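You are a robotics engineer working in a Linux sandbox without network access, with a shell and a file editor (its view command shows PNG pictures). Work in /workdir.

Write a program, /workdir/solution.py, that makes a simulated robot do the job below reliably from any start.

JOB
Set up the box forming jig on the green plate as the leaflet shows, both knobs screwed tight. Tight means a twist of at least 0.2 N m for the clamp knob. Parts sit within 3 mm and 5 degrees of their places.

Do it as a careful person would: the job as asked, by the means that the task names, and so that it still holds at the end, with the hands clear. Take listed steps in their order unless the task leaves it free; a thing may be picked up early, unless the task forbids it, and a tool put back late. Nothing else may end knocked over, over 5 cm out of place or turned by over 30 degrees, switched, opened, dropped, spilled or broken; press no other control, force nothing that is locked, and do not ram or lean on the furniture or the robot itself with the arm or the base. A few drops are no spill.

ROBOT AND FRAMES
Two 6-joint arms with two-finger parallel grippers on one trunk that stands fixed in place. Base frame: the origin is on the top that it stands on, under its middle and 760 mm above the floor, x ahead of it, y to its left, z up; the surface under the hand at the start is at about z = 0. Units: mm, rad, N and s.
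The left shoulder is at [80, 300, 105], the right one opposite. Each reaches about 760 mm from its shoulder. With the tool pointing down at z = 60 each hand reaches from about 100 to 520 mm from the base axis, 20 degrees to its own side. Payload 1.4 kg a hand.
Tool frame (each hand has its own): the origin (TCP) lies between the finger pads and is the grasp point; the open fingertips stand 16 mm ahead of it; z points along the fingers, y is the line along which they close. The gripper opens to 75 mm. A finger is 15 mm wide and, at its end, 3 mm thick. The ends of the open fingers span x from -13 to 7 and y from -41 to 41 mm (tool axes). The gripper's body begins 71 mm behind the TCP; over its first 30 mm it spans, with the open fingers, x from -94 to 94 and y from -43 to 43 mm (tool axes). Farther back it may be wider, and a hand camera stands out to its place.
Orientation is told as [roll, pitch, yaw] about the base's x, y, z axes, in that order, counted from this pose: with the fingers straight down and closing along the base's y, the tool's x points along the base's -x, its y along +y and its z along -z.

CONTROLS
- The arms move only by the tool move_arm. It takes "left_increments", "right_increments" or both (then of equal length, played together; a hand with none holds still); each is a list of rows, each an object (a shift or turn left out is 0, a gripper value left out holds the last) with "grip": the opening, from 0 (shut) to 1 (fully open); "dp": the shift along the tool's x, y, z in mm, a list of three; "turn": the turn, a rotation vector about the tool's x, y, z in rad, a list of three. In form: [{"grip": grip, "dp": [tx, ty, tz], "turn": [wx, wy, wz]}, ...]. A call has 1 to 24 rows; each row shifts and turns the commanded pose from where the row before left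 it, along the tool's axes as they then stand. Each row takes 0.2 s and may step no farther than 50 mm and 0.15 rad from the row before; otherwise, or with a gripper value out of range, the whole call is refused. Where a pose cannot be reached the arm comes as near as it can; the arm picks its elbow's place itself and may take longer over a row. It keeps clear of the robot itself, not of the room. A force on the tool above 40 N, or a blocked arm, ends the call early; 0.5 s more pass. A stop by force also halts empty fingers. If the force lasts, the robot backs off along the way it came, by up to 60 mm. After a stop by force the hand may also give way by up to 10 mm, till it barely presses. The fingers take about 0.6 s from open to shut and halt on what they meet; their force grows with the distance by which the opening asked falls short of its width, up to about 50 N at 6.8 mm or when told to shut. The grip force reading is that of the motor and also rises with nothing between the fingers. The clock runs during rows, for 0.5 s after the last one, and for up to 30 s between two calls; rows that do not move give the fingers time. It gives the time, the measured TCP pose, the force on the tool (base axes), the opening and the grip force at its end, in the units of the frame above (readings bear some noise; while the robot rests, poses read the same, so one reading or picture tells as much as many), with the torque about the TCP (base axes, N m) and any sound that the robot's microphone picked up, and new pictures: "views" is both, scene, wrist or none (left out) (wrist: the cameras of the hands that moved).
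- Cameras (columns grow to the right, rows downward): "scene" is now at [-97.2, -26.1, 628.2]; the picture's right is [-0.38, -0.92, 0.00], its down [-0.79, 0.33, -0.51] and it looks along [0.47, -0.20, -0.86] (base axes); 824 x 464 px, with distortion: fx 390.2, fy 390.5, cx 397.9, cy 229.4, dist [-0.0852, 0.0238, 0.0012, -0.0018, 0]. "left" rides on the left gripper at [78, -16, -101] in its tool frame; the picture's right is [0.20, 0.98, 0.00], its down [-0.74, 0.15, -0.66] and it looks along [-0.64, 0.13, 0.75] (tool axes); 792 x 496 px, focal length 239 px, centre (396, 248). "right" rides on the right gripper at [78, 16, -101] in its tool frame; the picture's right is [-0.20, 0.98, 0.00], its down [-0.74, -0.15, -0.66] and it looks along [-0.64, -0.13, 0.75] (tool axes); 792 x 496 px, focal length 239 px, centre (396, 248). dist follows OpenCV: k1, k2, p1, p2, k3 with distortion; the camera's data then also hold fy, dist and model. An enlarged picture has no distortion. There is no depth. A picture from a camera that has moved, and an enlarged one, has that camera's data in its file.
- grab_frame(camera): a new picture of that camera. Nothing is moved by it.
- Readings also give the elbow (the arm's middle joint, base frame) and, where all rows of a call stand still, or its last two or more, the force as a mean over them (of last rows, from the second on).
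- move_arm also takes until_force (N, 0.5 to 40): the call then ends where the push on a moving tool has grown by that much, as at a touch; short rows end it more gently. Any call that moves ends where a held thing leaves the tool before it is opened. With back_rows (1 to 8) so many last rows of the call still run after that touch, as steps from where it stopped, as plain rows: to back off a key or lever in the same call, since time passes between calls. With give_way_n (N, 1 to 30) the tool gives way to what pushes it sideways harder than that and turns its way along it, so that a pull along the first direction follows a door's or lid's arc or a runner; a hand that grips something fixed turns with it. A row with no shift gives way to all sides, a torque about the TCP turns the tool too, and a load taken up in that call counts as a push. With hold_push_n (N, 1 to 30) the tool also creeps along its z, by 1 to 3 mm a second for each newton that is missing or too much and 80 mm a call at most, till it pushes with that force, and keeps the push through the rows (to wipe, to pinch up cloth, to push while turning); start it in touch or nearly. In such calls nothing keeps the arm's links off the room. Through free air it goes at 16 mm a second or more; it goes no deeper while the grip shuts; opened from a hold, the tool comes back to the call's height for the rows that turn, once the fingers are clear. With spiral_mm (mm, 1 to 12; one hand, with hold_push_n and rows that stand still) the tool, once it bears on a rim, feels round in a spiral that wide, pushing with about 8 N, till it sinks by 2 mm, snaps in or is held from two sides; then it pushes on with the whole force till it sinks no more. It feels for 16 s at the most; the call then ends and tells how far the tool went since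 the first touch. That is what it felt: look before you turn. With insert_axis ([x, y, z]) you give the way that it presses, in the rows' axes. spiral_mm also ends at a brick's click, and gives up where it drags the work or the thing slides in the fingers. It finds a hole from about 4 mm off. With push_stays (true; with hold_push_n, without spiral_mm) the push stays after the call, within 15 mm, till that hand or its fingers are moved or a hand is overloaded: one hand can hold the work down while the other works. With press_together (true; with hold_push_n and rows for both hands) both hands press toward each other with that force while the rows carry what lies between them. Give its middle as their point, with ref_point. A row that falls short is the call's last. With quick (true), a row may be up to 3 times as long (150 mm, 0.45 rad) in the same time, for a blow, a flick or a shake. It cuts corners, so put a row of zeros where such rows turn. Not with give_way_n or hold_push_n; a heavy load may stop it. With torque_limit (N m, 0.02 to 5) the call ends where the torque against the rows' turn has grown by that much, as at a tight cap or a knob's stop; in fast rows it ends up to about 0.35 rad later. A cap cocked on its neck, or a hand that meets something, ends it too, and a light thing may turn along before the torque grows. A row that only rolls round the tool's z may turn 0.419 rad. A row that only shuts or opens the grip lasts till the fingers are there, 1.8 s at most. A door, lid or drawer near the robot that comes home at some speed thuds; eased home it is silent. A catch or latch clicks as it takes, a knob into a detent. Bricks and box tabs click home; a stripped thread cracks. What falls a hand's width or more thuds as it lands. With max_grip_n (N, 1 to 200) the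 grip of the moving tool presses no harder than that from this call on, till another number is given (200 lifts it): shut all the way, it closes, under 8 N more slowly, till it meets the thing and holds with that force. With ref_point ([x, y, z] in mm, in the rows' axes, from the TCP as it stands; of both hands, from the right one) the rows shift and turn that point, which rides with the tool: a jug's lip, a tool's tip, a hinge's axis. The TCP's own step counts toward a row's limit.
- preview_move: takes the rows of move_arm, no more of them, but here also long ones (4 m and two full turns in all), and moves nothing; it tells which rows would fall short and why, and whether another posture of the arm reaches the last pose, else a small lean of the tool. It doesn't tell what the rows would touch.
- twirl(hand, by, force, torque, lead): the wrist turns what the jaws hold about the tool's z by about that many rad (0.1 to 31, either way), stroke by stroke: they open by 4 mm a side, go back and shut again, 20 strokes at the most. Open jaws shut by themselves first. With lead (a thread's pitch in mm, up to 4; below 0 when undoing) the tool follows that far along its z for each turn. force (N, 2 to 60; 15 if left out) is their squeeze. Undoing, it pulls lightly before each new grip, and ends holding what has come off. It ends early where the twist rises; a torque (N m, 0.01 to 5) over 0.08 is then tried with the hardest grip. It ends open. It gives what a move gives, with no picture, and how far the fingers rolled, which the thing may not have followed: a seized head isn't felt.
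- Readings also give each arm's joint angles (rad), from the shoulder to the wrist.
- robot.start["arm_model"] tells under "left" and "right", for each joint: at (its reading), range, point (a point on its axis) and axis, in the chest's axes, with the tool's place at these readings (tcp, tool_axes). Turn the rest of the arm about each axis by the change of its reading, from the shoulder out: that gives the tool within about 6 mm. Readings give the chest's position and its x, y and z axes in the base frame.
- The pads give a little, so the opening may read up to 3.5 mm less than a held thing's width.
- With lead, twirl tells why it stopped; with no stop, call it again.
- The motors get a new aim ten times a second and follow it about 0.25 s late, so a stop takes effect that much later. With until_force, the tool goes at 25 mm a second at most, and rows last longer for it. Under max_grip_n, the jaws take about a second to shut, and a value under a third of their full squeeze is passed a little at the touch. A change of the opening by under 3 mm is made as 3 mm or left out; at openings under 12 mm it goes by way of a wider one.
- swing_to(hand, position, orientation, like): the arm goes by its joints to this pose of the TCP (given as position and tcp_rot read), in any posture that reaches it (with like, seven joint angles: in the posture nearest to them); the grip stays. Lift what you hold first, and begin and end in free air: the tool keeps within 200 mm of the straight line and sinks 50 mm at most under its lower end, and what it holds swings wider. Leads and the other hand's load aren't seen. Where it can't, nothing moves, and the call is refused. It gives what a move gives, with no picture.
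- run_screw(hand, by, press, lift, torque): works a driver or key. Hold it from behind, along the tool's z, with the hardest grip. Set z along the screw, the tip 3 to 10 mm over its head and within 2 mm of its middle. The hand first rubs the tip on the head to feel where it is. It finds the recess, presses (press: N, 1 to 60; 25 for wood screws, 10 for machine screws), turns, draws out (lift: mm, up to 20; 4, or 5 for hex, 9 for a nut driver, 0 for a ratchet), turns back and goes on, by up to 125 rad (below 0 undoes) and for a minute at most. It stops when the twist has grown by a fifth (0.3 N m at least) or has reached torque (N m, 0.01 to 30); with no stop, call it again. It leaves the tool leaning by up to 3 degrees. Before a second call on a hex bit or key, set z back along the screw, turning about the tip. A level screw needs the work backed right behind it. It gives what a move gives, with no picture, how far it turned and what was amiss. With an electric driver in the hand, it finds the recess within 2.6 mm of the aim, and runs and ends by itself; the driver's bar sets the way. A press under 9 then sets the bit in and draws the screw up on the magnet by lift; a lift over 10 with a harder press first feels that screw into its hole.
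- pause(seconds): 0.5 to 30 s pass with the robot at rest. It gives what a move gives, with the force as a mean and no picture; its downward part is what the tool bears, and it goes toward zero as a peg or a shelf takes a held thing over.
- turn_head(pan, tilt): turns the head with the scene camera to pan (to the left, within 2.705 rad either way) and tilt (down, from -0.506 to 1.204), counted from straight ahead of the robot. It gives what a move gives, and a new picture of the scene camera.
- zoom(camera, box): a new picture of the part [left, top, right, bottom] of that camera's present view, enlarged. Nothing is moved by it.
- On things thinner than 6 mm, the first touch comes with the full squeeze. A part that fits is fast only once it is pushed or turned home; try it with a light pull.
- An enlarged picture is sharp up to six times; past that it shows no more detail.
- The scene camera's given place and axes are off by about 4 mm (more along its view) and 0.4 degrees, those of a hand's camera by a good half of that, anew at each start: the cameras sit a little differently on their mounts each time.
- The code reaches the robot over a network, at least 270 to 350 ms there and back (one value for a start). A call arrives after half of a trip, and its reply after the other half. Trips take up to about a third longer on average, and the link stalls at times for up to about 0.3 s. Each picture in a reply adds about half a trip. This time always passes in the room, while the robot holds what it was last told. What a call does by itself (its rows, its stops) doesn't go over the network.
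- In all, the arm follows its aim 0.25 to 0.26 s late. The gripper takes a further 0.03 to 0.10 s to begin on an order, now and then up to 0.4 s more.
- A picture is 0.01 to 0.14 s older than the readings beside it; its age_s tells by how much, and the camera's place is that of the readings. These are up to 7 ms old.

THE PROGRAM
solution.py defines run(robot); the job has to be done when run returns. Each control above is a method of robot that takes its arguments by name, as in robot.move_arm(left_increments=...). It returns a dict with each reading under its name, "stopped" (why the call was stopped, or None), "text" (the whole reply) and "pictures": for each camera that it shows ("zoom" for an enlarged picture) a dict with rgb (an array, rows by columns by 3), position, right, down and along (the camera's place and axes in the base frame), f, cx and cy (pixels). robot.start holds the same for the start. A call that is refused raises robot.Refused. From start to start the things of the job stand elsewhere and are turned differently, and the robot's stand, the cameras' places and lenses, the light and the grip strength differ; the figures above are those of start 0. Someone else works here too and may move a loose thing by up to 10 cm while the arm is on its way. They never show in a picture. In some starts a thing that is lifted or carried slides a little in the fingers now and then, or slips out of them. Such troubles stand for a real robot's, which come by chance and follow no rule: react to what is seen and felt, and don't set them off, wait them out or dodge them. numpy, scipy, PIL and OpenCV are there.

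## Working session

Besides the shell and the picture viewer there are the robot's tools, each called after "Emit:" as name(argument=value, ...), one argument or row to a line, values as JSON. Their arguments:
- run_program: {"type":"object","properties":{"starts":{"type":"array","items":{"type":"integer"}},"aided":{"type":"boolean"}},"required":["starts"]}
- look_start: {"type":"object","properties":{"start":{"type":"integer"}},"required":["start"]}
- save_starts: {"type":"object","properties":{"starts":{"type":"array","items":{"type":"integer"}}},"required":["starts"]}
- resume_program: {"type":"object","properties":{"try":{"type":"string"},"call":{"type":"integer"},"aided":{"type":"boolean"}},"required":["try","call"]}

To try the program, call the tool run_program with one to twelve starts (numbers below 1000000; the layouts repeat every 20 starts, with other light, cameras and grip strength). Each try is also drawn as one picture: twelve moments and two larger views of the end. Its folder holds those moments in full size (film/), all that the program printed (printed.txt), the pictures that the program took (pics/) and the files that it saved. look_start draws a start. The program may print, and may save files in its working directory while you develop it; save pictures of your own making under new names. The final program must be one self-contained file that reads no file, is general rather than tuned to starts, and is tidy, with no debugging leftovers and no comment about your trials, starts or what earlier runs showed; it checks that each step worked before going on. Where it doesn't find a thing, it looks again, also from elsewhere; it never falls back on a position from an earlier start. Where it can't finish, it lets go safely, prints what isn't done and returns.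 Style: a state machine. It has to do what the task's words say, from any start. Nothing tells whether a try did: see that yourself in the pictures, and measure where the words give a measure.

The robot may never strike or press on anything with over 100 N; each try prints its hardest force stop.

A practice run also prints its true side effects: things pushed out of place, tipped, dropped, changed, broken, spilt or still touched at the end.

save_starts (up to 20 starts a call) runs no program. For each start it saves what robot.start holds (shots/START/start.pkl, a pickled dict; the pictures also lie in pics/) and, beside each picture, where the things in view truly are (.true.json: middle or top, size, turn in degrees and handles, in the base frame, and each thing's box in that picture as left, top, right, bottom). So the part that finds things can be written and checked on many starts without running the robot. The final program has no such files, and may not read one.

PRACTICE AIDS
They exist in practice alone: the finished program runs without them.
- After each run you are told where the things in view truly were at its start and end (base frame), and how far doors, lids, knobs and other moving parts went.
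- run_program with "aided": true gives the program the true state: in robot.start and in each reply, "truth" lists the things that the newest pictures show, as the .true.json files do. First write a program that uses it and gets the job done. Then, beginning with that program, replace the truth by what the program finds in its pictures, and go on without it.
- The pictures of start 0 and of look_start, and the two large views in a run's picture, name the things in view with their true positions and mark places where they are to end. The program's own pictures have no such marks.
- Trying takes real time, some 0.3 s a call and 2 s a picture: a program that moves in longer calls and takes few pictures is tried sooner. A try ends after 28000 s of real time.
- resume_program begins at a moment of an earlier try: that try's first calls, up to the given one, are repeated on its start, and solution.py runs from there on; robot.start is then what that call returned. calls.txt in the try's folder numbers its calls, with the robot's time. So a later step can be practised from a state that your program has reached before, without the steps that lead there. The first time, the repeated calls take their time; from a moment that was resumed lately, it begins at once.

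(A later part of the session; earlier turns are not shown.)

```bash
cd /workdir && cat src/a_geom.py src/b_shapes.py
```

```text
"""Sets up the box forming jig: corner blocks, side fences, clamp knobs, former block, creasing stick.

Every part is found by fitting its model to the pictures. The hand cameras tell where a hand truly is
and how it holds a part. A state machine takes the parts in the leaflet's order and checks each step.
Units are mm, rad, N and s; a pose is a 4 x 4 matrix.
"""
import math

import cv2
import numpy as np
from scipy.spatial import ConvexHull
from scipy.spatial.transform import Rotation

DEG = math.pi / 180
DOWN = np.diag([-1.0, 1.0, -1.0])
UP = np.array([0.0, 0.0, 1.0])
HANDS = ('left', 'right')


# ---------------------------------------------------------------- poses

def rotation(vector):
    return cv2.Rodrigues(np.asarray(vector, float))[0]


def rotation_vector(matrix):
    return Rotation.from_matrix(matrix).as_rotvec()


def upright(matrix):
    """The rotation nearest to a matrix of rounded numbers."""
    left, _, right = np.linalg.svd(np.asarray(matrix, float))
    return left @ right


def pose(matrix=None, place=(0, 0, 0)):
    result = np.eye(4)
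    if matrix is not None:
        result[:3, :3] = matrix
    result[:3, 3] = place
    return result


def flat(x, y, z=0.0, yaw=0.0):
    return pose(rotation([0, 0, yaw]), [x, y, z])


def hand_down(x, y, z, yaw=0.0):
    return flat(x, y, z, yaw) @ pose(DOWN)


def inverse(frame):
    return pose(frame[:3, :3].T, -frame[:3, :3].T @ frame[:3, 3])


def carry(frame, points):
    return np.asarray(points, float) @ frame[:3, :3].T + frame[:3, 3]


def nudged(frame, twist):
    """The pose shifted by twist[:3] and turned about its own origin by twist[3:], in the outer axes."""
    return pose(rotation(twist[3:]) @ frame[:3, :3], frame[:3, 3] + twist[:3])


def raised(frame, height):
    return pose(frame[:3, :3], frame[:3, 3] + UP * height)


def difference(frame, origin):
    """The twist that nudges origin to frame."""
    return np.concatenate([frame[:3, 3] - origin[:3, 3], rotation_vector(frame[:3, :3] @ origin[:3, :3].T)])


def between(start, end, share):
    return nudged(start, difference(end, start) * share)


def yaw_of(frame):
    return math.atan2(frame[1, 0], frame[0, 0])


def tilt_of(frame):
    return math.acos(np.clip(frame[2, 2], -1, 1))


def wrap(angle, period=2 * math.pi):
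    return (angle + period / 2) % period - period / 2


def length(vector):
    return float(np.linalg.norm(vector))


def unit(vectors):
    vectors = np.asarray(vectors, float)
    return vectors / np.maximum(np.linalg.norm(vectors, axis=-1, keepdims=True), 1e-9)


def spread(xy, z, tilt, yaw):
    """Covariance of a twist from deviations in mm and degrees."""
    return np.diag(np.array([xy, xy, z, tilt * DEG, tilt * DEG, yaw * DEG]) ** 2)


# ---------------------------------------------------------------- models of the things

# Ranges of hue (degrees), saturation and the logarithm of brightness.
COLOURS = {'green': ((115, 170), (0.15, 0.6), (3.3, 5.4)), 'orange': ((10, 28), (0.3, 0.9), (3.2, 5.6)),
           'bright': ((-180, 540), (0, 0.13), (4.7, 5.6)), 'dark': ((-180, 540), (0, 0.17), (0, 4.5)),
           'blue': ((190, 222), (0.15, 0.55), (4.7, 5.6)), 'red': ((-9, 9), (0.4, 1), (3.7, 5.6)),
           'yellow': ((35, 56), (0.5, 1), (3.5, 5.6)), 'hole': ((-180, 540), (0, 1), (0, 4.2))}


def lattice(x, y, z):
    return np.stack(np.meshgrid(x, y, z), -1).reshape(-1, 3).astype(float)


def circle(radius, z, count):
    turns = np.arange(count) * 2 * math.pi / count
    return np.column_stack([radius * np.cos(turns), radius * np.sin(turns), np.full(count, z)])


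class Shape:
    """Convex solids, which hide what lies behind them, and the lines and spots of colour that a camera can see."""

    def __init__(self):
        self.solids, self.corners, self.lathes = [], np.zeros((0, 3)), []
        self.lines, self.spots = np.zeros((0, 14)), np.zeros((0, 7))

    def solid(self, points):
        points = np.asarray(points, float)
        middle = points.mean(0)
        planes = np.unique(ConvexHull(points).equations.round(5), axis=0)
        self.solids.append((planes, middle, np.linalg.norm(points - middle, axis=1).max(), points))
        self.corners = np.concatenate([self.corners, points])

    def box(self, x, y, z):
        self.solid([(a, b, c) for a in x for b in y for c in z])

    def post(self, x, y, radius, z):
        self.solid(np.concatenate([circle(radius, height, 12) + [x, y, 0] for height in z]))

    def add(self, points, directions, faces, weight, stripe=0.0):
        columns = [points, directions, [stripe, weight], faces[0], faces[1]]
        columns = [np.broadcast_to(column, (len(points), np.shape(column)[-1])) for column in columns]
        self.lines = np.concatenate([self.lines, np.concatenate(columns, 1)])

    def line(self, start, end, faces, weight=1.0, stripe=0.0, pitch=3.0):
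        start, end = np.asarray(start, float), np.asarray(end, float)
        count = max(2, round(length(end - start) / pitch))
        shares = (np.arange(count) + 1.0) / (count + 1)
        self.add(start + shares[:, None] * (end - start), unit(end - start), faces, weight, stripe)

    def ring(self, x, y, z, radius, facing=1, weight=1.0, wall=False, pitch=2.0):
        out = circle(1, 0, max(12, round(2 * math.pi * radius / pitch)))
        self.add([x, y, z] + radius * out, np.cross(UP, out), (UP * facing, out if wall else UP * facing), weight)

    def prism(self, outline, low, high, weights=(1.0, 1.0, 1.0), pitch=3.0):
        """The top, upright and bottom edges of an outline that runs anticlockwise."""
        outline = [np.array([x, y, 0.0]) for x, y in outline]
        sides = [unit(np.cross(b - a, UP)) for a, b in zip(outline, outline[1:] + outline[:1])]
        for i, (a, b) in enumerate(zip(outline, outline[1:] + outline[:1])):
            edges = ((a + UP * high, b + UP * high, UP), (a + UP * low, a + UP * high, sides[i - 1]),
                     (a + UP * low, b + UP * low, -UP))
            for (start, end, other), weight in zip(edges, weights):
                if weight:
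                    self.line(start, end, (sides[i], other), weight, pitch=pitch)

    def lathe(self, x, y, profile, weight=1.0):
        """A turned surface given as (z, radius) pairs; its outline depends on the viewpoint."""
        for (z0, r0), (z1, r1) in zip(profile, profile[1:]):
            count = max(1, round(math.hypot(z1 - z0, r1 - r0) / 2.0))
            for share in (np.arange(count) + 0.5) / count:
                self.lathes.append((x, y, z0 + share * (z1 - z0), r0 + share * (r1 - r0), (r1 - r0) / (z1 - z0), weight))

    def paint(self, colour, points, normals):
        points = np.asarray(points, float)
        columns = [points, np.broadcast_to(normals, points.shape), np.full((len(points), 1), list(COLOURS).index(colour))]
        self.spots = np.concatenate([self.spots, np.concatenate(columns, 1)])

    def paint_round(self, colour, radius, heights):
        points = np.concatenate([circle(radius, z, 10) for z in heights])
        self.paint(colour, points, unit(points * [1, 1, 0]))

    def colour(self):
        return np.bincount(self.spots[:, 6].astype(int)).argmax()

    def join(self, other, frame, weight=1.0):
        """Adds another shape at this pose, which must be upright if that shape has turned surfaces."""
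        for _, _, _, points in other.solids:
            self.solid(carry(frame, points))
        lines, spots = other.lines.copy(), other.spots.copy()
        for table, vectors in ((lines, (3, 8, 11)), (spots, (3,))):
            table[:, :3] = carry(frame, table[:, :3])
            for i in vectors:
                table[:, i:i + 3] = table[:, i:i + 3] @ frame[:3, :3].T
        lines[:, 7] *= weight
        self.lines, self.spots = np.concatenate([self.lines, lines]), np.concatenate([self.spots, spots])
        self.lathes += [(*carry(frame, row[:3]), row[3], row[4], row[5] * weight) for row in other.lathes]

    def lines_from(self, eye):
        """Rows of point, direction, stripe width and weight of the lines that face the eye."""
        toward = unit(eye - self.lines[:, :3])
        facing = np.maximum((toward * self.lines[:, 8:11]).sum(1), (toward * self.lines[:, 11:14]).sum(1))
        result = [self.lines[facing > 0.08, :8]]
        if self.lathes:
            x, y, z, radius, slope, weight = np.array(self.lathes).T
            cosine = (radius + slope * (eye[2] - z)) / np.maximum(np.hypot(eye[0] - x, eye[1] - y), 1e-6)
            for side in (-1, 1):
                turn = np.arctan2(eye[1] - y, eye[0] - x) + side * np.arccos(np.clip(cosine, -1, 1))
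                out = np.stack([np.cos(turn), np.sin(turn), 0 * turn], 1)
                points = np.stack([x, y, z], 1) + radius[:, None] * out
                way = unit(np.cross(out - slope[:, None] * UP, eye - points))
                result.append(np.column_stack([points, way, 0 * z, weight])[np.abs(cosine) < 0.97])
        return np.concatenate(result)


def rectangle(x, y):
    return [(-x, -y), (x, -y), (x, y), (-x, y)]




PLATE_TOP, BLOCK_TOP, FENCE_TOP = 8.0, 30.0, 24.0
PINS = [(a * x, b * y) for x, y in ((75, 65), (100, 40), (40, 71)) for a in (-1, 1) for b in (-1, 1)]
STUDS = [(0, -71), (0, 71)]
SOCKET = (123.6, 0)
PIN_TOP, STUD_TOP, SOCKET_TOP = 22.6, 38.5, 32.6


def plate_shape():
    shape = Shape()
    shape.box((-137, 137), (-90, 90), (0, PLATE_TOP - 0.5))
    shape.prism(rectangle(136.8, 89.7), 0, PLATE_TOP - 0.7, (0.5, 0, 0), pitch=6)
    marks = [(x, y, PLATE_TOP) for x, y in rectangle(88.7, 53.7)]
    for start, end in zip(marks, marks[1:] + marks[:1]):
        shape.line(start, end, (UP, UP), 1.5, stripe=1.5)
    shape.post(*SOCKET, 12, (PLATE_TOP, SOCKET_TOP - 0.3))
    shape.ring(*SOCKET, SOCKET_TOP, 12.05, wall=True)
    shape.ring(*SOCKET, SOCKET_TOP, 8.6)
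    for places, top in ((PINS, PIN_TOP), (STUDS, STUD_TOP)):
        for x, y in places:
            shape.ring(x, y, top, 1.95)
            shape.lathe(x, y, [(PLATE_TOP + 2, 2.85), (top - 5, 2.85)], 0.5)
            shape.post(x, y, 2.6, (PLATE_TOP, top - 0.5))
    shape.paint('green', lattice([-130, -115, 115, 130], [-82, -55, -28, 28, 55, 82], [PLATE_TOP]), UP)
    shape.paint('green', lattice([-60, 0, 60], [-30, 30], [PLATE_TOP]), UP)
    return shape


def block_shape():
    shape = Shape()
    shape.box((-21.7, 21.7), (4.3, 21.7), (0, BLOCK_TOP - 0.3))
    shape.box((4.3, 21.7), (-21.7, 21.7), (0, BLOCK_TOP - 0.3))
    outer, inner = 21.76, 4.2
    outline = [(outer, -outer), (outer, outer), (-outer, outer), (-outer, inner), (inner, inner), (inner, -outer)]
    shape.prism(outline, 0, BLOCK_TOP, (1, 0.7, 0.5), pitch=2.5)
    for x, y in ((-12, 13), (13, -12)):
        shape.ring(x, y, BLOCK_TOP, 3.75)
        shape.ring(x, y, 0, 3.75, -1)
    for swap in ([0, 1, 2], [1, 0, 2]):
        for z, facing in ((0, -1), (BLOCK_TOP, 1)):
            shape.paint('orange', lattice([-19, -4, 6, 18], [7, 19], [z])[:, swap], UP * facing)
            shape.paint('hole', np.array([[-12, 13, z]] * 2)[:, swap], UP * facing)
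        for points, normal in ((lattice([-18, 0, 18], [22], [5, 25]), [0, 1, 0]),
                               (lattice([-18, -4], [4], [5, 25]), [0, -1, 0]), (lattice([-22], [13], [5, 25]), [-1, 0, 0])):
            shape.paint('orange', points[:, swap], np.array(normal)[swap])
    return shape


def fence_shape():
    shape = Shape()
    shape.box((-57.7, 57.7), (-14.7, 14.7), (0, FENCE_TOP - 0.3))
    shape.prism(rectangle(57.9, 14.82), 0, FENCE_TOP - 0.2, (1, 0.5, 0.3))
    for x in (-40, 0, 40):
        shape.ring(x, 0, FENCE_TOP, 3.73)
        shape.paint('hole', [(x, 0, FENCE_TOP)] * 3, UP)
    shape.paint('bright', lattice([-53, -30, -10, 10, 30, 53], [-10, 10], [FENCE_TOP]), UP)
    for side in (-1, 1):
        shape.paint('bright', lattice([-50, 0, 50], [15 * side], [12]), [0, side, 0])
    return shape


def knob_shape():
    shape = Shape()
    shape.post(0, 0, 12, (8, 20))
    shape.post(0, 0, 8, (0, 8))
    turns = np.arange(48) * math.pi / 24
    radius = 12.92 + 0.6 * np.cos(8 * turns)
    out = np.stack([np.cos(turns), np.sin(turns), 0 * turns], 1)
    way = unit(np.cross(UP, out) * radius[:, None] - out * (4.8 * np.sin(8 * turns))[:, None])
    for z, facing, weight in ((20.2, 1, 1.0), (7.5, -1, 0.7)):
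        shape.add(out * radius[:, None] + UP * z, way, (UP * facing, np.cross(way, UP)), weight)
    shape.lathe(0, 0, [(0, 8.6), (8, 8.6)])
    shape.ring(0, 0, 0, 8.6, -1, wall=True)
    shape.paint('dark', np.concatenate([circle(10.5, 20.2, 10), circle(5, 20.2, 4)]), UP)
    shape.paint('dark', np.concatenate([circle(11, 7.5, 8), circle(6, 0, 6)]), -UP)
    shape.paint_round('dark', 12.5, [14])
    shape.paint_round('dark', 8.6, [2])
    return shape


def former_shape():
    shape = Shape()
    shape.box((-88.5, 88.5), (-53.5, 53.5), (0, 18.8))
    shape.prism(rectangle(88.7, 53.6), 0, 19.2, (1, 0.5, 0.5), pitch=4)
    shape.box((-37, 37), (-9.4, 9.4), (19, 49))
    shape.prism(rectangle(37.4, 9.7), 19.5, 49.4, (0.6, 0.3, 0.6), pitch=4)
    shape.paint('blue', lattice([-82, -60, 60, 82], [-47, -16, 16, 47], [19]), UP)
    shape.paint('red', lattice(np.linspace(-32, 32, 5), [-4, 4], [50]), UP)
    return shape


def stick_shape():
    shape = Shape()
    shape.post(0, 0, 7, (2, 76))
    shape.post(0, 0, 9.3, (76, 98))
    shape.lathe(0, 0, [(6, 7.75), (70, 7.75), (74, 9.1), (77, 10.1), (94, 10.3), (97, 10), (99.5, 7.9), (101, 5.9),
                       (103.3, 0.1)])
    shape.paint_round('yellow', 5.5, [10, 28, 40, 52, 64])
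    shape.paint_round('yellow', 8, [80, 97])
    return shape


def leaflet_shape():
    """A sheet that leans back, away from its lower edge."""
    sheet = Shape()
    sheet.prism(rectangle(150, 212), -1, 0, (1, 0, 0), pitch=8)
    sheet.paint('bright', lattice([-135, -10, 100], np.linspace(-195, 195, 7), [0]), UP)
    shape, leaning = Shape(), pose(rotation([0, -56 * DEG, 0])) @ flat(150, 0)
    shape.join(sheet, leaning)
    shape.solid(np.concatenate([carry(leaning, lattice([-150, 150], [-212, 212], [-0.5])), lattice([190], [-212, 212], [0])]))
    return shape


SHAPES = {'plate': plate_shape(), 'block': block_shape(), 'fence': fence_shape(), 'knob': knob_shape(),
          'former': former_shape(), 'stick': stick_shape(), 'leaflet': leaflet_shape()}


def stand_shape(feet):
    """The head's pole and the feet of the arms."""
    shape = Shape()
    shape.post(0, 0, 55, (0, 25))
    shape.post(0, 0, 30, (0, 400))
    for x, y, _ in feet:
        shape.box((x - 38, x + 38), (y - 102, y + 102), (0, 12))
        shape.post(x, y, 46, (0, 130))
    return shape


def finger_points(opening, side):
    z = np.array([16, 12, 8, 4, 0, -5, -11, -18, -26, -35, -45, -55, -66])
    back, thick = np.interp(-z, [-16, 43, 66], [-7, -49, -70]), np.interp(-z, [-16, 11, 55], [3, 9, 27])
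    return np.concatenate([np.column_stack([7 + share * (back - 7), side * (opening / 2 + outer * thick), z])
                           for share in np.linspace(0, 1, 5) for outer in (0, 1)])


def hand_points(opening):
    """Points all over the fingers, the gripper's body, its camera and the wrist, in the tool's frame."""
    wide = max(45, opening / 2 + 29)
    rings = [circle(radius, z, 16) - [44, 0, 0] for radius, z in ((50, -100), (70, -145), (70, -200))]
    return np.concatenate([finger_points(opening, -1), finger_points(opening, 1), *rings,
                           lattice(np.linspace(-94, 10, 9), np.linspace(-wide, wide, 9), [-67]),
                           lattice(np.linspace(20, 102, 6), np.linspace(-32, 32, 5), [-90])])


def hand_shape(opening):
    """What the hand hides from its own camera."""
    shape = Shape()
    for side in (-1, 1):
        shape.solid(np.concatenate([finger_points(opening + wider, side) for wider in (-1.5, 4)]) + [0.5, 0, 1.5])
    shape.box((-94, 11), (-opening / 2 - 32, opening / 2 + 32), (-170, -66))
    return shape
```

```bash
cd /workdir && cat src/c_fit.py src/d_arm.py
```

```text
# ---------------------------------------------------------------- pictures and model fitting

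class Picture:
    """A picture without distortion. Pixel coordinates count from the middle of the first pixel."""

    def __init__(self, data):
        self.rgb = np.ascontiguousarray(data['rgb'])
        self.f, self.centre = data['f'], np.array([data['cx'], data['cy']]) - 0.5
        self.size = np.array(self.rgb.shape[1::-1])
        if data.get('dist') is not None:
            lens = np.array([[self.f, 0, self.centre[0]], [0, data.get('fy', self.f), self.centre[1]], [0, 0, 1]])
            plain = lens.copy()
            plain[1, 1] = self.f
            self.rgb = cv2.undistort(self.rgb, lens, np.asarray(data['dist'], float), None, plain)
        self.told = pose(upright(np.transpose([data['right'], data['down'], data['along']])), data['position'])
        self.smooth = cv2.GaussianBlur(self.rgb.astype(np.float32), (0, 0), 0.7)
        self.distances, self.hues = {}, None

    def project(self, local):
        return self.centre + self.f * local[..., :2] / np.maximum(local[..., 2:], 1.0)

    def rays(self, pixels):
        plane = (np.asarray(pixels, float) - self.centre) / self.f
        return np.concatenate([plane, np.ones(plane.shape[:-1] + (1,))], -1)

    def contains(self, pixels, margin=0):
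        return np.all((pixels >= margin) & (pixels <= self.size - 1 - margin), -1)

    def sample(self, pixels, image=None):
        image = self.smooth if image is None else image
        rows = pixels.reshape(len(pixels), -1, 2).astype(np.float32)
        values = cv2.remap(image, rows, None, cv2.INTER_LINEAR, borderMode=cv2.BORDER_REPLICATE)
        return values.reshape(pixels.shape[:-1] + image.shape[2:])

    def colours(self):
        """For each of COLOURS, how well each pixel of the picture at half its size matches it."""
        if self.hues is None:
            hue, saturation, value = cv2.split(cv2.cvtColor(self.smooth[::2, ::2] + 20, cv2.COLOR_RGB2HSV))
            values = (np.where(hue > 340, hue - 360, hue), saturation, np.log(value - 17))
            self.hues = np.array([np.prod([np.clip(1 + np.minimum(value - low, high - value) / soft, 0, 1)
                                           for value, (low, high), soft in zip(values, ranges, (7, 0.12, 0.3))], 0)
                                  for ranges in COLOURS.values()])
        return self.hues

    def edge_distances(self, shrink):
        """Distance to the nearest edge of each of eight directions, in the picture shrunk by this factor."""
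        if shrink not in self.distances:
            image = self.smooth
            if shrink > 1:
                image = cv2.GaussianBlur(image, (0, 0), 0.6 * shrink)[::shrink, ::shrink]
            level = cv2.GaussianBlur(image.mean(2), (0, 0), 3)[..., None] + 25
            gx, gy = (cv2.Sobel(image, cv2.CV_32F, 1 - i, i) / level for i in (0, 1))
            xx, xy, yy = ((a * b).sum(2) for a, b in ((gx, gx), (gx, gy), (gy, gy)))
            angle = 0.5 * np.arctan2(2 * xy, xx - yy)
            power = np.sqrt(xx + yy) * 1000
            steps = [np.clip(power * trig(angle), -3e4, 3e4).astype(np.int16) for trig in (np.cos, np.sin)]
            edges = cv2.Canny(steps[0], steps[1], 260, 480, L2gradient=True) > 0
            self.distances[shrink] = np.stack([
                cv2.distanceTransform((~edges | (np.abs(wrap(angle - i * math.pi / 8, math.pi)) > 0.33))
                                      .astype(np.uint8), cv2.DIST_L2, 3) for i in range(8)])
        return self.distances[shrink]


def mosaic(overview, closeups):
    """One large picture from a camera's whole view and enlarged parts of it."""
    whole = Picture(overview)
    scale = closeups[0]['f'] / whole.f
    size = tuple(int(pixels * scale) for pixels in whole.size)
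    centre, canvas = whole.centre * scale, np.zeros(size[::-1] + (3,), np.uint8)
    for part in [whole] + [Picture(closeup) for closeup in closeups]:
        ratio = closeups[0]['f'] / part.f
        mapping = np.column_stack([np.eye(2) * ratio, centre - part.centre * ratio])
        cv2.warpAffine(part.rgb, mapping, size, canvas, cv2.INTER_LINEAR, cv2.BORDER_TRANSPARENT)
    return Picture({**closeups[0], 'rgb': canvas, 'cx': centre[0] + 0.5, 'cy': centre[1] + 0.5})


class Body:
    """A shape, or a camera, at a pose; doubt is the covariance of that pose, None where it is taken as known."""

    def __init__(self, shape, frame, doubt=None):
        self.shape, self.pose, self.doubt = shape, frame, doubt


def hidden(eye, points, bodies):
    """Which of the points lie behind one of the bodies, seen from the eye."""
    result = np.zeros(len(points), bool)
    ends = points + unit(eye - points) * 1.2
    for body in bodies:
        back = inverse(body.pose)
        start = carry(back, eye)
        ways = carry(back, ends) - start
        for planes, middle, radius, _ in body.shape.solids:
            share = np.clip(ways @ (middle - start) / (ways * ways).sum(1), 0, 1)
            near = np.flatnonzero(np.linalg.norm(start + ways * share[:, None] - middle, axis=1) < radius)
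            if len(near):
                rate = ways[near] @ planes[:, :3].T
                rate[np.abs(rate) < 1e-9] = 1e-9
                cut = -(planes[:, :3] @ start + planes[:, 3]) / rate
                enter = np.where(rate < 0, cut, 0).max(1)
                leave = np.where(rate > 0, cut, 1).min(1)
                result[near] |= enter < leave
    return result


class Sight:
    """The lines of one body that one picture should show, and the edges found near them."""

    def __init__(self, picture, camera, body, blockers):
        self.picture, self.camera, self.body = picture, camera, body
        eye = camera.pose[:3, 3]
        lines = body.shape.lines_from(carry(inverse(body.pose), eye))
        world = carry(body.pose, lines[:, :3])
        local = carry(inverse(camera.pose), world)
        lines = lines[(local[:, 2] > 25) & picture.contains(picture.project(local), 4)]
        self.lines = lines[~hidden(eye, carry(body.pose, lines[:, :3]), blockers)]
        self.weight = self.lines[:, 7]
        self.found = self.strength = self.pixels = self.normal = self.scale = None

    def locate(self):
        """Pixels of the lines, and their rates of change with the twists of the body and of the camera."""
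        world = carry(self.body.pose, self.lines[:, :3])
        axes = self.camera.pose[:3, :3]
        local = (world - self.camera.pose[:3, 3]) @ axes
        depth = np.maximum(local[:, 2], 1.0)
        rate = (axes.T[None, :2] - local[:, :2, None] / depth[:, None, None] * axes[:, 2]) \
            * (self.picture.f / depth)[:, None, None]
        rates = {}
        for mover, sign in ((self.body, 1), (self.camera, -1)):
            lever = (world - mover.pose[:3, 3])[:, None]
            rates[mover] = sign * np.concatenate([rate, np.cross(lever, rate)], 2)
        return self.picture.project(local), rates

    def aim(self):
        self.pixels, rates = self.locate()
        rate = rates[self.body][:, :, :3]
        along = unit(np.einsum('nij,nj->ni', rate, self.lines[:, 3:6] @ self.body.pose[:3, :3].T))
        self.normal = np.stack([-along[:, 1], along[:, 0]], 1)
        self.scale = np.linalg.norm(np.einsum('ni,nij->nj', self.normal, rate), axis=1)
        return along, rate

    def measure(self, reach):
        """Finds the four strongest edges, or bright stripes, within reach pixels across each line."""
        along, rate = self.aim()
        stripe = self.lines[:, 6] > 0
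        across = np.cross(self.lines[:, 3:6], UP) @ self.body.pose[:3, :3].T
        width = np.abs(np.einsum('ni,nij,nj->n', self.normal, rate, across)) * self.lines[:, 6]
        step = np.where(stripe, np.maximum(width / 2.5, 0.7), np.maximum(1.0, reach / 16))
        count = int(min(reach, 16)) + 4
        offsets = np.arange(-count, count + 1)[None] * step[:, None]
        grid = self.pixels[:, None, None] + offsets[:, :, None, None] * self.normal[:, None, None] \
            + np.array([-1.5, 0, 1.5])[None, None, :, None] * along[:, None, None]
        patch = self.picture.sample(grid)
        profile = patch.mean(2)
        level = profile.mean(2)
        level = (level[:, :-6] + level[:, 6:]) / 2 + 25
        change = np.linalg.norm(profile[:, 4:-2] - profile[:, 2:-4], axis=2) / level
        sideways = np.linalg.norm(patch[:, 3:-3, 2] - patch[:, 3:-3, 0], axis=2) / level * 0.67
        white = profile.min(2)
        ridge = (white[:, 2:-4] + white[:, 3:-3] + white[:, 4:-2]) / 3
        response = np.where(stripe[:, None], (ridge - (white[:, :-6] + white[:, 6:]) / 2) / level, change)
        clean = np.where(stripe[:, None], (ridge - np.maximum(white[:, :-6], white[:, 6:])) / level - 0.04,
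                         change - 0.8 * sideways)
        before, middle, after = response[:, :-2], response[:, 1:-1], response[:, 2:]
        power = np.where((middle >= before) & (middle > after), np.maximum(clean[:, 1:-1] - 0.025, 0), 0)
        fine = 0.5 * (before - after) / np.minimum(before - 2 * middle + after, -1e-6)
        place = offsets[:, 4:-4] + np.clip(fine, -0.5, 0.5) * step[:, None]
        best = np.argsort(-power, axis=1)[:, :4]
        power = np.take_along_axis(power, best, 1)
        self.found = np.take_along_axis(place, best, 1)
        self.strength = power / (power + 0.08)

    def match(self, pixels, tolerance):
        """For each line: how far its edge lies across it, how sure that edge is, and the noise, in pixels."""
        noise = np.hypot(0.5, 0.22 * self.scale)
        gap = self.found - ((pixels - self.pixels) * self.normal).sum(1)[:, None]
        votes = self.strength * np.exp(-0.5 * gap ** 2 / (tolerance ** 2 + noise ** 2)[:, None])
        total = votes.sum(1) + 1e-9
        return (votes * gap).sum(1) / total, total / (total + 0.15), noise


class Fit:
    """Moves the doubtful ones among bodies and cameras until the models lie on the edges in the pictures."""

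    def __init__(self, views, bodies, blockers=(), riders=()):
        self.views, self.bodies, self.blockers, self.riders = views, list(bodies), list(blockers), riders
        cameras = list(dict.fromkeys(camera for _, camera in views))
        self.free = [body for body in cameras + self.bodies if body.doubt is not None]
        self.origin = [body.pose for body in self.free]
        self.prior = np.zeros((6 * len(self.free),) * 2)
        for i, body in enumerate(self.free):
            self.prior[6 * i:6 * i + 6, 6 * i:6 * i + 6] = np.linalg.inv(body.doubt)
        self.information, self.sights, self.score = self.prior, [], 0.0

    def sight_all(self):
        self.sights = []
        for picture, camera in self.views:
            riding = [Body(rider.shape, camera.pose @ rider.pose) for rider in self.riders]
            for body in self.bodies:
                sight = Sight(picture, camera, body, self.bodies + self.blockers + riding)
                if len(sight.lines):
                    self.sights.append(sight)

    def jacobian(self, sight):
        pixels, rates = sight.locate()
        blank = np.zeros((len(pixels), 2, 6))
        return pixels, np.concatenate([rates.get(body, blank) for body in self.free], 2)

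    def place(self, twists):
        for body, origin, twist in zip(self.free, self.origin, twists.reshape(-1, 6)):
            body.pose = nudged(origin, twist)

    def twists(self):
        return np.concatenate([difference(body.pose, origin) for body, origin in zip(self.free, self.origin)])

    def search(self, keep):
        """Rough search through the whole doubt; gives the best few twists that differ clearly."""
        random = np.random.default_rng(0)
        root = np.linalg.cholesky(np.linalg.inv(self.prior))
        share = max(1, sum(len(sight.lines) for sight in self.sights) // 260)
        terms = []
        for sight in self.sights:
            sight.aim()
            pixels, rates = self.jacobian(sight)
            heading = np.arctan2(sight.normal[:, 1], sight.normal[:, 0])
            bins = np.round(heading / (math.pi / 8)).astype(int) % 8
            terms.append((sight.picture, pixels[::share], rates[::share] @ root, bins[::share], sight.weight[::share]))
        rates = np.concatenate([term[2] for term in terms])
        metric = np.einsum('nij,nik->jk', rates, rates) / len(rates)
        sizes, modes = np.linalg.eigh(metric)
        sizes = np.sqrt(np.maximum(sizes, 1e-9))
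        shrink = int(np.clip(sizes[-1] // 14, 1, 4))

        def merit(samples, blur):
            total = np.zeros(len(samples))
            for picture, pixels, rate, bins, weight in terms:
                maps = picture.edge_distances(shrink)
                moved = (pixels[None] + (samples @ modes.T @ rate.reshape(-1, len(sizes)).T)
                         .reshape(len(samples), -1, 2)) / shrink + 0.5
                column = np.clip(moved[..., 0].astype(int), 0, maps.shape[2] - 1)
                row = np.clip(moved[..., 1].astype(int), 0, maps.shape[1] - 1)
                total += (1 / (1 + (maps[bins[None], row, column] * (shrink / blur)) ** 2)) @ weight
            return total / sum(term[4].sum() for term in terms) - 0.004 * (samples ** 2).sum(1)

        def leaders(samples, merits, count, apart):
            chosen = []
            for i in np.argsort(-merits)[:400]:
                if all(length((samples[i] - samples[j]) * sizes) > apart for j in chosen):
                    chosen.append(i)
                    if len(chosen) == count:
                        break
            return samples[chosen]

        blur = max(2.0, sizes[-1] / 5)
        samples = random.standard_normal((3000, len(sizes))) * np.where(sizes > blur, 1.3, 0.5)
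        best = leaders(samples, merit(samples, blur), 12, 2 * blur)
        for _ in range(5):
            jitter = np.minimum(0.6, 0.8 * blur / sizes)
            samples = best[:, None] + random.standard_normal((len(best), 90, len(sizes))) * jitter
            samples[:, 0] = best
            blur = max(1.5 * shrink, blur * 0.7)
            merits = merit(samples.reshape(-1, len(sizes)), blur).reshape(len(best), -1)
            best = samples[np.arange(len(best)), merits.argmax(1)]
        return leaders(best, merits.max(1), keep, 3 * blur) @ modes.T @ root.T, 2.0 * shrink

    def refine(self, tolerance):
        for stage in (tolerance, tolerance / 2, tolerance / 5):
            self.sight_all()
            for sight in self.sights:
                sight.measure(3 * stage + 4)
            for narrowing in (1.0, 0.8, 0.6, 0.4):
                self.information, pull = self.prior.copy(), -self.prior @ self.twists()
                self.score = 0.0
                for sight in self.sights:
                    pixels, rates = self.jacobian(sight)
                    gap, sure, noise = sight.match(pixels, stage * narrowing)
                    rows = np.einsum('ni,nij->nj', sight.normal, rates)
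                    weight = sight.weight * sure / (noise ** 2 + 0.3 * (stage * narrowing) ** 2) / 4
                    self.information += rows.T @ (rows * weight[:, None])
                    pull += rows.T @ (weight * gap)
                    self.score += (sight.weight * (sure - 0.25)).sum()
                self.place(self.twists() + np.linalg.solve(self.information, pull))
        twists = self.twists()
        self.score -= twists @ self.prior @ twists

    def solve(self, tries=3, tolerance=3.0):
        """With tries, searches first and refines that many candidates; without, refines from where things are."""
        self.sight_all()
        starts = [self.twists()]
        if tries and self.sights:
            starts, tolerance = self.search(tries)
        results = []
        for start in starts:
            self.place(start)
            self.refine(tolerance)
            results.append((self.score, self.twists(), self.information, self.sights))
        self.score, twists, self.information, self.sights = max(results, key=lambda result: result[0])
        self.place(twists)
        return self

    def support(self, body=None):
        """The share of a body's visible lines that lie on an edge, and the count of those lines."""
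        found = total = 0.0
        for sight in self.sights:
            if body in (None, sight.body):
                found += (sight.weight * sight.match(sight.locate()[0], 0.5)[1]).sum()
                total += sight.weight.sum()
        return found / max(total, 1e-9), total

    def covariance(self, body):
        i = 6 * self.free.index(body)
        return np.linalg.inv(self.information)[i:i + 6, i:i + 6]


# ---------------------------------------------------------------- arms

def spins(axis, angles):
    """Poses turned about the x, y or z axis (0, 1 or 2) by each of the angles."""
    result = np.tile(np.eye(4), np.shape(angles) + (1, 1))
    i, j = (axis + 1) % 3, (axis + 2) % 3
    result[..., i, i] = result[..., j, j] = np.cos(angles)
    result[..., j, i], result[..., i, j] = np.sin(angles), -np.sin(angles)
    return result


class Chain:
    """Kinematics of one arm, for many poses at once. The arm's plane is written as radius + i height."""

    def __init__(self, start, hand):
        model, used = start['arm_model'][hand], [0, 1, 3, 4, 5, 6]
        chest = pose(np.array(start['chest axes']).T, start['chest position'])
        points = carry(chest, np.array(model['point'])[used])
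        axes = unit(np.array(model['axis'])[used] @ chest[:3, :3].T)
        signs = np.where([1, 0, 0, 0, 1, 1], -np.sign(axes[0, 2]), 1)
        axes *= signs[:, None]
        tool = chest @ pose(upright(np.array(model['tool_axes']).T), model['tcp'])
        centre = points[5] + axes[5] * ((points[4] - points[5]) @ axes[5])
        wrist = pose(upright(np.column_stack([axes[4], np.cross(axes[5], axes[4]), axes[5]])), centre)
        self.foot, self.hand = points[0] * [1, 1, 0], inverse(wrist) @ tool
        radial = unit((centre - self.foot) * [1, 1, 0])
        self.shoulder, elbow, end, centre = (complex((p - self.foot) @ radial, p[2]) for p in (*points[1:4], centre))
        self.upper, self.fore = abs(elbow - self.shoulder), abs(end - elbow)
        self.stub = (centre - end) * np.exp(1j * math.atan2(-axes[4, 2], axes[4] @ radial))
        limits = (np.array(model['range'])[used].T - np.array(model['at'])[used]) * signs + self.angles(tool)
        self.low, self.high = np.sort(limits, 0)

    def angles(self, frames):
        """Joint angles, counted from the stretched arm; not a number where a pose is too far away."""
        wrist = frames @ inverse(self.hand)
        x, y, z = np.moveaxis(wrist[..., :3, 3] - self.foot, -1, 0)
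        bearing = np.arctan2(y, x)
        turn = spins(2, -bearing) @ wrist
        pitch = np.arctan2(turn[..., 0, 2], turn[..., 2, 2])
        reach = np.hypot(x, y) + 1j * z - self.stub * np.exp(-1j * pitch) - self.shoulder
        cosine = (self.upper ** 2 + abs(reach) ** 2 - self.fore ** 2) / (2 * self.upper * abs(reach))
        upper = np.angle(reach) + np.arccos(np.clip(cosine, -1, 1))
        fore = np.angle(reach - self.upper * np.exp(1j * upper))
        result = np.stack([-bearing, -upper, upper - fore, pitch + fore, -np.arcsin(np.clip(turn[..., 1, 2], -1, 1)),
                           np.arctan2(turn[..., 1, 0], turn[..., 1, 1])], -1)
        return np.where(np.abs(cosine)[..., None] < 1, result, np.nan)

    def frames(self, angles):
        upper, fore, pitch = np.moveaxis(np.cumsum(angles[..., 1:4], -1), -1, 0)
        centre = self.shoulder + self.upper * np.exp(-1j * upper) + self.fore * np.exp(-1j * fore) \
            + self.stub * np.exp(-1j * pitch)
        wrist = spins(1, pitch) @ spins(0, angles[..., 4]) @ spins(2, angles[..., 5])
        wrist[..., 0, 3], wrist[..., 2, 3] = centre.real, centre.imag
        return pose(None, self.foot) @ spins(2, -angles[..., 0]) @ wrist @ self.hand

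    def slack(self, angles):
        """How far the joints are from their nearest limit, or the elbow from being straight."""
        room = np.minimum(angles - self.low, self.high - angles).min(-1)
        return np.nan_to_num(np.minimum(room, angles[..., 2] - 0.3), nan=-1.0)


class Calibration:
    """Where a hand truly is: a Kalman filter on the errors of the arm's foot, its joints and its camera's mount."""
    NOISE = spread(0.6, 0.4, 0.12, 0.15)

    def __init__(self, chain, mount):
        self.chain, self.mount = chain, mount
        self.errors = np.zeros(18)
        self.doubt = np.diag(np.array([15, 15, 8, DEG, 1.3 * DEG, DEG] + [1.5 * DEG] * 3 + [2.5 * DEG] * 3
                                      + [1.5, 1.5, 2.0] + [0.3 * DEG] * 3) ** 2)

    def foot(self, errors):
        foot = pose(None, self.chain.foot)
        return nudged(foot, errors[:6]) @ inverse(foot)

    def hand(self, angles, errors=None):
        errors = self.errors if errors is None else errors
        return self.foot(errors) @ self.chain.frames(angles + errors[6:12])

    def camera(self, angles, errors=None):
        errors = self.errors if errors is None else errors
        return self.hand(angles, errors) @ nudged(self.mount, errors[12:])

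    def angles(self, frames):
        """The motor angles that truly bring the hand to these poses."""
        return self.chain.angles(inverse(self.foot(self.errors)) @ frames) - self.errors[6:12]

    def rates(self, model, angles):
        here = model(angles)
        return np.column_stack([difference(model(angles, self.errors + step), here) / 1e-4
                                for step in np.eye(18) * 1e-4])

    def camera_doubt(self, angles):
        rates = self.rates(self.camera, angles)
        return rates @ self.doubt @ rates.T + 4 * self.NOISE

    def learn(self, model, angles, seen, noise):
        """Takes in that the hand or the camera (model) was seen at this pose."""
        before = self.errors
        for _ in range(3):
            rates = self.rates(model, angles)
            gain = self.doubt @ rates.T @ np.linalg.inv(rates @ self.doubt @ rates.T + noise + self.NOISE)
            self.errors = before + gain @ (difference(seen, model(angles)) + rates @ (self.errors - before))
        self.doubt = self.doubt - gain @ rates @ self.doubt
        self.doubt = (self.doubt + self.doubt.T) / 2


def read_pose(reply, hand):
    return pose(Rotation.from_euler('xyz', reply[hand + '_tcp_rot']).as_matrix() @ DOWN, reply[hand + '_position'])
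```

```bash
cd /workdir && cat src/e_motion.py src/f_find.py
```

```text
# ---------------------------------------------------------------- motion

class Setback(Exception):
    """A step did not go as planned."""


class Terrain:
    """A height map of the bench in steps of 1 mm, for keeping the hand and its load clear."""
    CORNER, SIZE, BOARD = np.array([-150, -850]), (950, 1700), 8.0

    def __init__(self, bodies, low=None):
        """Boards may lie anywhere but close to the part low, which shows by its foot how high the ground is."""
        self.heights, self.widened = np.full(self.SIZE, self.BOARD, np.float32), {}
        if low is not None:
            corners = carry(low.pose, low.shape.corners)
            (x0, y0), (x1, y1) = self.cells(corners.min(0) - 35), self.cells(corners.max(0) + 35)
            self.heights[x0:x1, y0:y1] = np.clip(corners[:, 2].min(), 0, self.BOARD)
        for body in bodies:
            for planes, middle, radius, _ in body.shape.solids:
                normals = planes[:, :3] @ body.pose[:3, :3].T
                self.draw(normals, planes[:, 3] - normals @ body.pose[:3, 3], carry(body.pose, middle), radius)

    def cells(self, points):
        return np.clip(np.round(points[..., :2] - self.CORNER).astype(int), 0, np.array(self.SIZE) - 1)

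    def draw(self, normals, offsets, middle, radius):
        (x0, y0), (x1, y1) = self.cells(middle - radius), self.cells(middle + radius + 1)
        x, y = np.arange(x0, x1)[:, None] + self.CORNER[0], np.arange(y0, y1)[None] + self.CORNER[1]
        top, bottom = np.inf, -np.inf
        for (a, b, c), d in zip(normals, offsets):
            level = -(a * x + b * y + d) / (c if abs(c) > 1e-4 else 1e-4)
            top, bottom = (top, np.maximum(bottom, level)) if c < -1e-4 else (np.minimum(top, level), bottom)
        patch = self.heights[x0:x1, y0:y1]
        patch[:] = np.where(top > bottom, np.maximum(patch, top), patch)

    def gap(self, frames, points, margin):
        """For each pose: how high the points lie above whatever stands within the margin of them."""
        if margin not in self.widened:
            disc = cv2.getStructuringElement(cv2.MORPH_ELLIPSE, (2 * margin + 1,) * 2)
            self.widened[margin] = cv2.dilate(self.heights, disc)
        world = points @ np.swapaxes(frames[..., :3, :3], -1, -2) + frames[..., None, :3, 3]
        cells = self.cells(world)
        return (world[..., 2] - self.widened[margin][cells[..., 0], cells[..., 1]]).min(-1)


class Arm:
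    """Moves one hand. Poses are true ones; every move counts from the last reading."""
    SLACK, OPEN = 0.04, 75.0

    def __init__(self, robot, name):
        self.robot, self.name, self.chain = robot, name, Chain(robot.start, name)
        self.note(robot.start)
        read = read_pose(robot.start, name)
        self.model = Calibration(self.chain, inverse(read) @ Picture(robot.start['pictures'][name]).told)
        self.model.learn(self.model.hand, self.angles, read, spread(8, 8, 4, 4))
        self.outward = math.copysign(1, self.chain.foot[1])
        self.parked = False

    def note(self, reply):
        self.angles = self.chain.angles(read_pose(reply, self.name))
        self.width = reply[self.name + '_grip_width']
        return reply

    @property
    def pose(self):
        return self.model.hand(self.angles)

    def body(self):
        """The arm as it stands, roughly."""
        shape, chain = Shape(), self.chain
        elbow = chain.shoulder + chain.upper * np.exp(-1j * self.angles[1])
        end = elbow + chain.fore * np.exp(-1j * self.angles[1:3].sum())
        joints = [carry(flat(*chain.foot, -self.angles[0]), [p.real, 0, p.imag]) for p in (chain.shoulder, elbow, end)]
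        for a, b in zip(joints, joints[1:]):
            shape.solid(np.concatenate([joint + circle(40, z, 8) for joint in (a, b) for z in (-25, 25)]))
        shape.solid(carry(self.pose, hand_points(self.width)))
        return Body(shape, np.eye(4))

    def reaches(self, frames):
        return self.chain.slack(self.model.angles(frames)) > self.SLACK

    def play(self, rows, **options):
        self.parked = False
        for i in range(0, len(rows), 24):
            reply = self.note(self.robot.move_arm(**{self.name + '_increments': rows[i:i + 24]}, **options))
            if reply['stopped']:
                break
        return reply

    def rows(self, legs, step):
        """Rows along legs of closely spaced motor angles; each leg begins and ends gently."""
        rows, here = [], self.chain.frames(self.angles)
        for leg in legs:
            frames = self.chain.frames(leg)
            twists = np.array([difference(b, a) for a, b in zip(frames, frames[1:])])
            effort = np.maximum(np.linalg.norm(twists[:, :3], axis=1) / step, np.linalg.norm(twists[:, 3:], axis=1) / 0.13)
            effort = np.concatenate([[0], np.cumsum(effort + 1e-9)])
            paces = np.ones(math.ceil(effort[-1] + 1) if effort[-1] > 0.5 else 1)
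            paces[[0, -1]] = 0.5
            marks = np.cumsum(paces) / paces.sum() * effort[-1]
            for frame in self.chain.frames(np.column_stack([np.interp(marks, effort, joint) for joint in leg.T])):
                move = inverse(here) @ frame
                rows.append({'dp': move[:3, 3].tolist(), 'turn': rotation_vector(move[:3, :3]).tolist()})
                here = frame
        return rows

    def shift(self, target, step=20.0, **options):
        """Moves in a straight line."""
        here = self.pose
        leg = self.model.angles(np.array([between(here, target, share) for share in np.linspace(0, 1, 12)]))
        if self.chain.slack(leg[-1]) < -0.01 or np.isnan(leg).any():
            raise Setback('the way is out of reach')
        return self.play(self.rows([leg], step), **options)

    def settle(self, target, tolerance=0.8):
        """Corrects for the joints' friction and sag until the readings agree with the target."""
        for _ in range(6):
            gap = difference(target, self.pose)
            if length(gap[:2]) < tolerance and abs(gap[2]) < 1.5 * tolerance and length(gap[3:]) < tolerance * DEG:
                return
            self.shift(target)

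    def upward(self, frame, height):
        """Motor angles on the way up from a pose; the hand leans outward where it cannot point down."""
        lean = np.cross(frame[:3, 3] - self.chain.foot, UP)
        leans = np.array([nudged(frame, np.append([0, 0, 0], unit(lean) * angle)) for angle in np.arange(0, 0.9, 0.03)])
        frames = np.repeat(leans[None], 12, 0)
        frames[:, :, 2, 3] = np.linspace(frame[2, 3], max(height, frame[2, 3]), 12)[:, None]
        angles = self.model.angles(frames)
        slack = np.minimum(self.chain.slack(angles), self.SLACK)
        return angles[np.arange(12), slack.argmax(1)]

    def travel(self, target, terrain, load=np.zeros((0, 3))):
        """Goes up, across and down to the target, as low as is clear for the hand and the points of its load."""
        here, points = self.pose, np.concatenate([hand_points(self.width), load])
        for height in np.arange(max(here[2, 3], target[2, 3]), 300, 12):
            up, down = self.upward(here, height), self.upward(target, height)[::-1]
            across = np.linspace(up[-1], down[0], 80)
            if terrain.gap(self.model.hand(across), points, 12).min() > 12:
                break
        else:
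            raise Setback('there is no clear way')
        legs = [leg for leg in (up, across, down) if np.abs(leg[-1] - leg[0]).max() > 0.003]
        if np.isnan([up, down]).any():
            raise Setback('the way is out of reach')
        if legs and self.play(self.rows(legs, 40.0))['stopped']:
            raise Setback('the %s hand was stopped on its way' % self.name)

    def grip(self, opening):
        return self.play([{'grip': float(np.clip(opening / self.OPEN, 0, 1))}])

    def park(self, terrain):
        """Swings out to its own side, clear of the other arm and of the scene camera's view."""
        if not self.parked:
            swung = flat(*self.chain.foot, self.outward * 88 * DEG)
            self.travel(swung @ pose(rotation([0, -25 * DEG, 0]) @ DOWN, [390, 0, 190]), terrain)
            self.parked = True
# ---------------------------------------------------------------- finding things

def resting(turn, height):
    return pose(rotation(np.array(turn) * DEG), [0, 0, height])


# The ways in which each thing can lie on level ground; the first is the right way up.
RESTS = {'plate': [np.eye(4)], 'leaflet': [np.eye(4)], 'former': [np.eye(4)],
         'block': [np.eye(4), resting([0, 90, 0], 22)],
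         'fence': [np.eye(4), resting([90, 0, 0], 15)],
         'knob': [np.eye(4), resting([0, 90, 0], 13), resting([180, 0, 0], 20.5)],
         'stick': [np.eye(4), resting([0, 88, 0], 7.6)]}
BENCH = np.array([[60, -680], [560, 480]])


class Finder:
    """Looks for things anywhere in a picture: by colour first, then by outline, then by an exact fit."""

    def __init__(self, picture, camera):
        self.picture, self.camera = picture, camera
        self.colours, self.known = picture.colours().copy(), []
        self.random = np.random.default_rng(1)

    def explain(self, body):
        """Leaves this body out of the search; it also hides what lies behind it."""
        self.known.append(body)
        for _, _, _, points in body.shape.solids:
            local = carry(inverse(self.camera.pose) @ body.pose, points)
            if local[:, 2].min() > 20:
                outline = cv2.convexHull(np.round(self.picture.project(local) / 2).astype(np.int32))
                for layer in self.colours:
                    cv2.fillConvexPoly(layer, outline, 0)

    def cells(self, local):
        cells = (self.picture.project(local) / 2 + 0.5).astype(int)
        return np.clip(cells[..., 1], 0, self.colours.shape[1] - 1), np.clip(cells[..., 0], 0, self.colours.shape[2] - 1)

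    def tint(self, shape, frames):
        """How well the spots of colour that face the camera match the picture, for each pose."""
        local = inverse(self.camera.pose) @ frames
        turn = np.swapaxes(local[:, :3, :3], 1, 2)
        points = shape.spots[:, :3] @ turn + local[:, None, :3, 3]
        facing = np.clip(-((shape.spots[:, 3:6] @ turn) * unit(points)).sum(2), 0, 0.5)
        facing *= 0.3 + np.maximum(frames[:, 2, :3] @ shape.spots[:, 3:6].T, 0)
        match = self.colours[(shape.spots[:, 6].astype(int),) + self.cells(points)]
        return (match * facing).sum(1) / (facing.sum(1) + 1e-6)

    def halo(self, shape, frames):
        """How much of the shape's main colour lies just outside it, for each pose."""
        local = inverse(self.camera.pose) @ frames
        points = shape.corners @ np.swapaxes(local[:, :3, :3], 1, 2) + local[:, None, :3, 3]
        ways = circle(1, 0, 14)
        outermost = (self.picture.project(points) @ ways[:, :2].T).argmax(1)
        around = np.take_along_axis(points, outermost[..., None], 1) + 6 * ways
        return self.colours[(shape.colour(),) + self.cells(around)].mean(1)

    def looks(self, shape, frames):
        return self.tint(shape, frames) * (1 - 0.7 * self.halo(shape, frames))

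    def outline(self, shape, frames, blur):
        """How well the lines that face the camera lie on edges, for each pose."""
        if not len(shape.lines):
            return np.ones(len(frames))
        lines = shape.lines[::len(shape.lines) // 110 + 1]
        local = inverse(self.camera.pose) @ frames
        turn = np.swapaxes(local[:, :3, :3], 1, 2)
        points = lines[:, :3] @ turn + local[:, None, :3, 3]
        facing = np.minimum(*(((lines[:, i:i + 3] @ turn) * points).sum(2) for i in (8, 11))) < 0
        way = self.picture.project(points + lines[:, 3:6] @ turn) - self.picture.project(points)
        bins = np.round(np.arctan2(way[..., 0], -way[..., 1]) / (math.pi / 8)).astype(int) % 8
        apart = self.picture.edge_distances(2)[(bins,) + self.cells(points)] * 2 * points[..., 2] / self.picture.f
        weight = facing * lines[:, 7]
        return (weight / (1 + (apart / blur) ** 2)).sum(1) / weight.sum(1)

    def guesses(self, shape, rest, ground, count=20000):
        """Random poses that put a spot of the shape on a pixel of its colour."""
        colour = shape.colour()
        spots = carry(rest, shape.spots[shape.spots[:, 6] == colour, :3]) + UP * ground
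        rows, columns = np.nonzero(self.colours[colour] > 0.5)
        rays = self.picture.rays(np.column_stack([columns, rows]) * 2) @ self.camera.pose[:3, :3].T
        eye = self.camera.pose[:3, 3]
        places = eye[:2] + rays[:, :2] * (spots[:, 2].mean() - eye[2]) / np.minimum(rays[:, 2:], -1e-3)
        rays = rays[np.all((places > BENCH[0]) & (places < BENCH[1]), 1)]
        if not len(rays):
            return np.zeros((0, 4, 4))
        rays, spots = (table[self.random.integers(len(table), size=count)] for table in (rays, spots))
        frames = spins(2, self.random.uniform(-math.pi, math.pi, count))
        frames[:, :3, 3] = eye + rays * (spots[:, 2:] - eye[2]) / rays[:, 2:] + UP * ground \
            - np.einsum('nij,nj->ni', frames[:, :3, :3], spots)
        return frames @ rest

    def candidates(self, shape, rest, loose, keep):
        """The best few poses near this way of lying. A loose thing may lie on a board or hang over its edge."""
        frames = self.guesses(shape, rest, 6 * loose)
        frames = frames[np.argsort(-self.looks(shape, frames))[:5000]]
        size, middle = np.ptp(shape.corners, axis=0).max() / 2, np.append(shape.corners.mean(0), 1)

        def merit(poses, blur):
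            leaning = 1 - poses[:, 2, :3] @ rest[2, :3]
            return self.looks(shape, poses) * self.outline(shape, poses, blur) * (1 - 1.5 * leaning)

        def leaders(poses, merits, count):
            chosen = []
            while len(chosen) < count and merits.max(initial=0) > 0.05:
                chosen.append(merits.argmax())
                near = np.linalg.norm((poses - poses[chosen[-1]]) @ middle, axis=1) < 0.4 * size
                alike = (poses[:, :3, :3] * poses[chosen[-1], :3, :3]).sum((1, 2)) > 2.5
                merits = np.where(near & alike, 0, merits)
            return poses[chosen]

        step = 2 + size / 10
        best = leaders(frames, merit(frames, step), 50)
        if not len(best):
            return best
        for _ in range(9):
            turn = min(step / size, 0.3)
            jitter = self.random.standard_normal((len(best), 30, 5)) * [step, step, turn * loose, turn * loose, turn]
            jitter *= np.linspace(0, 1.2, 30)[:, None]
            moves = spins(0, jitter[..., 2]) @ spins(1, jitter[..., 3]) @ spins(2, jitter[..., 4])
            centres = (best @ middle)[:, None, :3]
            moves[..., :3, 3] = centres + jitter[..., :3] * [1, 1, 0] - (moves[..., :3, :3] @ centres[..., None])[..., 0]
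            frames, step = moves @ best[:, None], max(0.75 * step, 1.0)
            merits = merit(frames.reshape(-1, 4, 4), step + 1).reshape(len(best), -1)
            best = frames[np.arange(len(best)), merits.argmax(1)]
        return leaders(best, merits.max(1), keep)

    def find(self, kind, count, shape=None):
        """Up to count things of this kind, the surest first."""
        shape, loose = shape or SHAPES[kind], kind not in ('plate', 'leaflet')
        fits = []
        for rest in RESTS[kind]:
            for frame in self.candidates(shape, rest, loose, 3 * count + 2):
                body = Body(shape, frame, spread(3, 4, 5, 5) if loose else spread(3, 0.1, 0.02, 2))
                fit = Fit([(self.picture, self.camera)], [body], self.known).solve(2)
                support, seen = fit.support(body)
                body.doubt = fit.covariance(body)
                fits.append((body, support * seen / (seen + 8) * (1 if rest is RESTS[kind][0] else 0.8)))
        chosen = []
        self.all = [b for b, _ in fits]
        for b, s in fits: b.quality = s * self.looks(shape, b.pose[None])[0]; b.sup = s; b.tint = self.tint(shape, b.pose[None])[0]
        while fits and len(chosen) < count:
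            qualities = [support * self.looks(shape, body.pose[None])[0] for body, support in fits]
            if max(qualities) < 0.2:
                break
            chosen.append(fits.pop(int(np.argmax(qualities)))[0])
            self.explain(chosen[-1])
        return chosen
```

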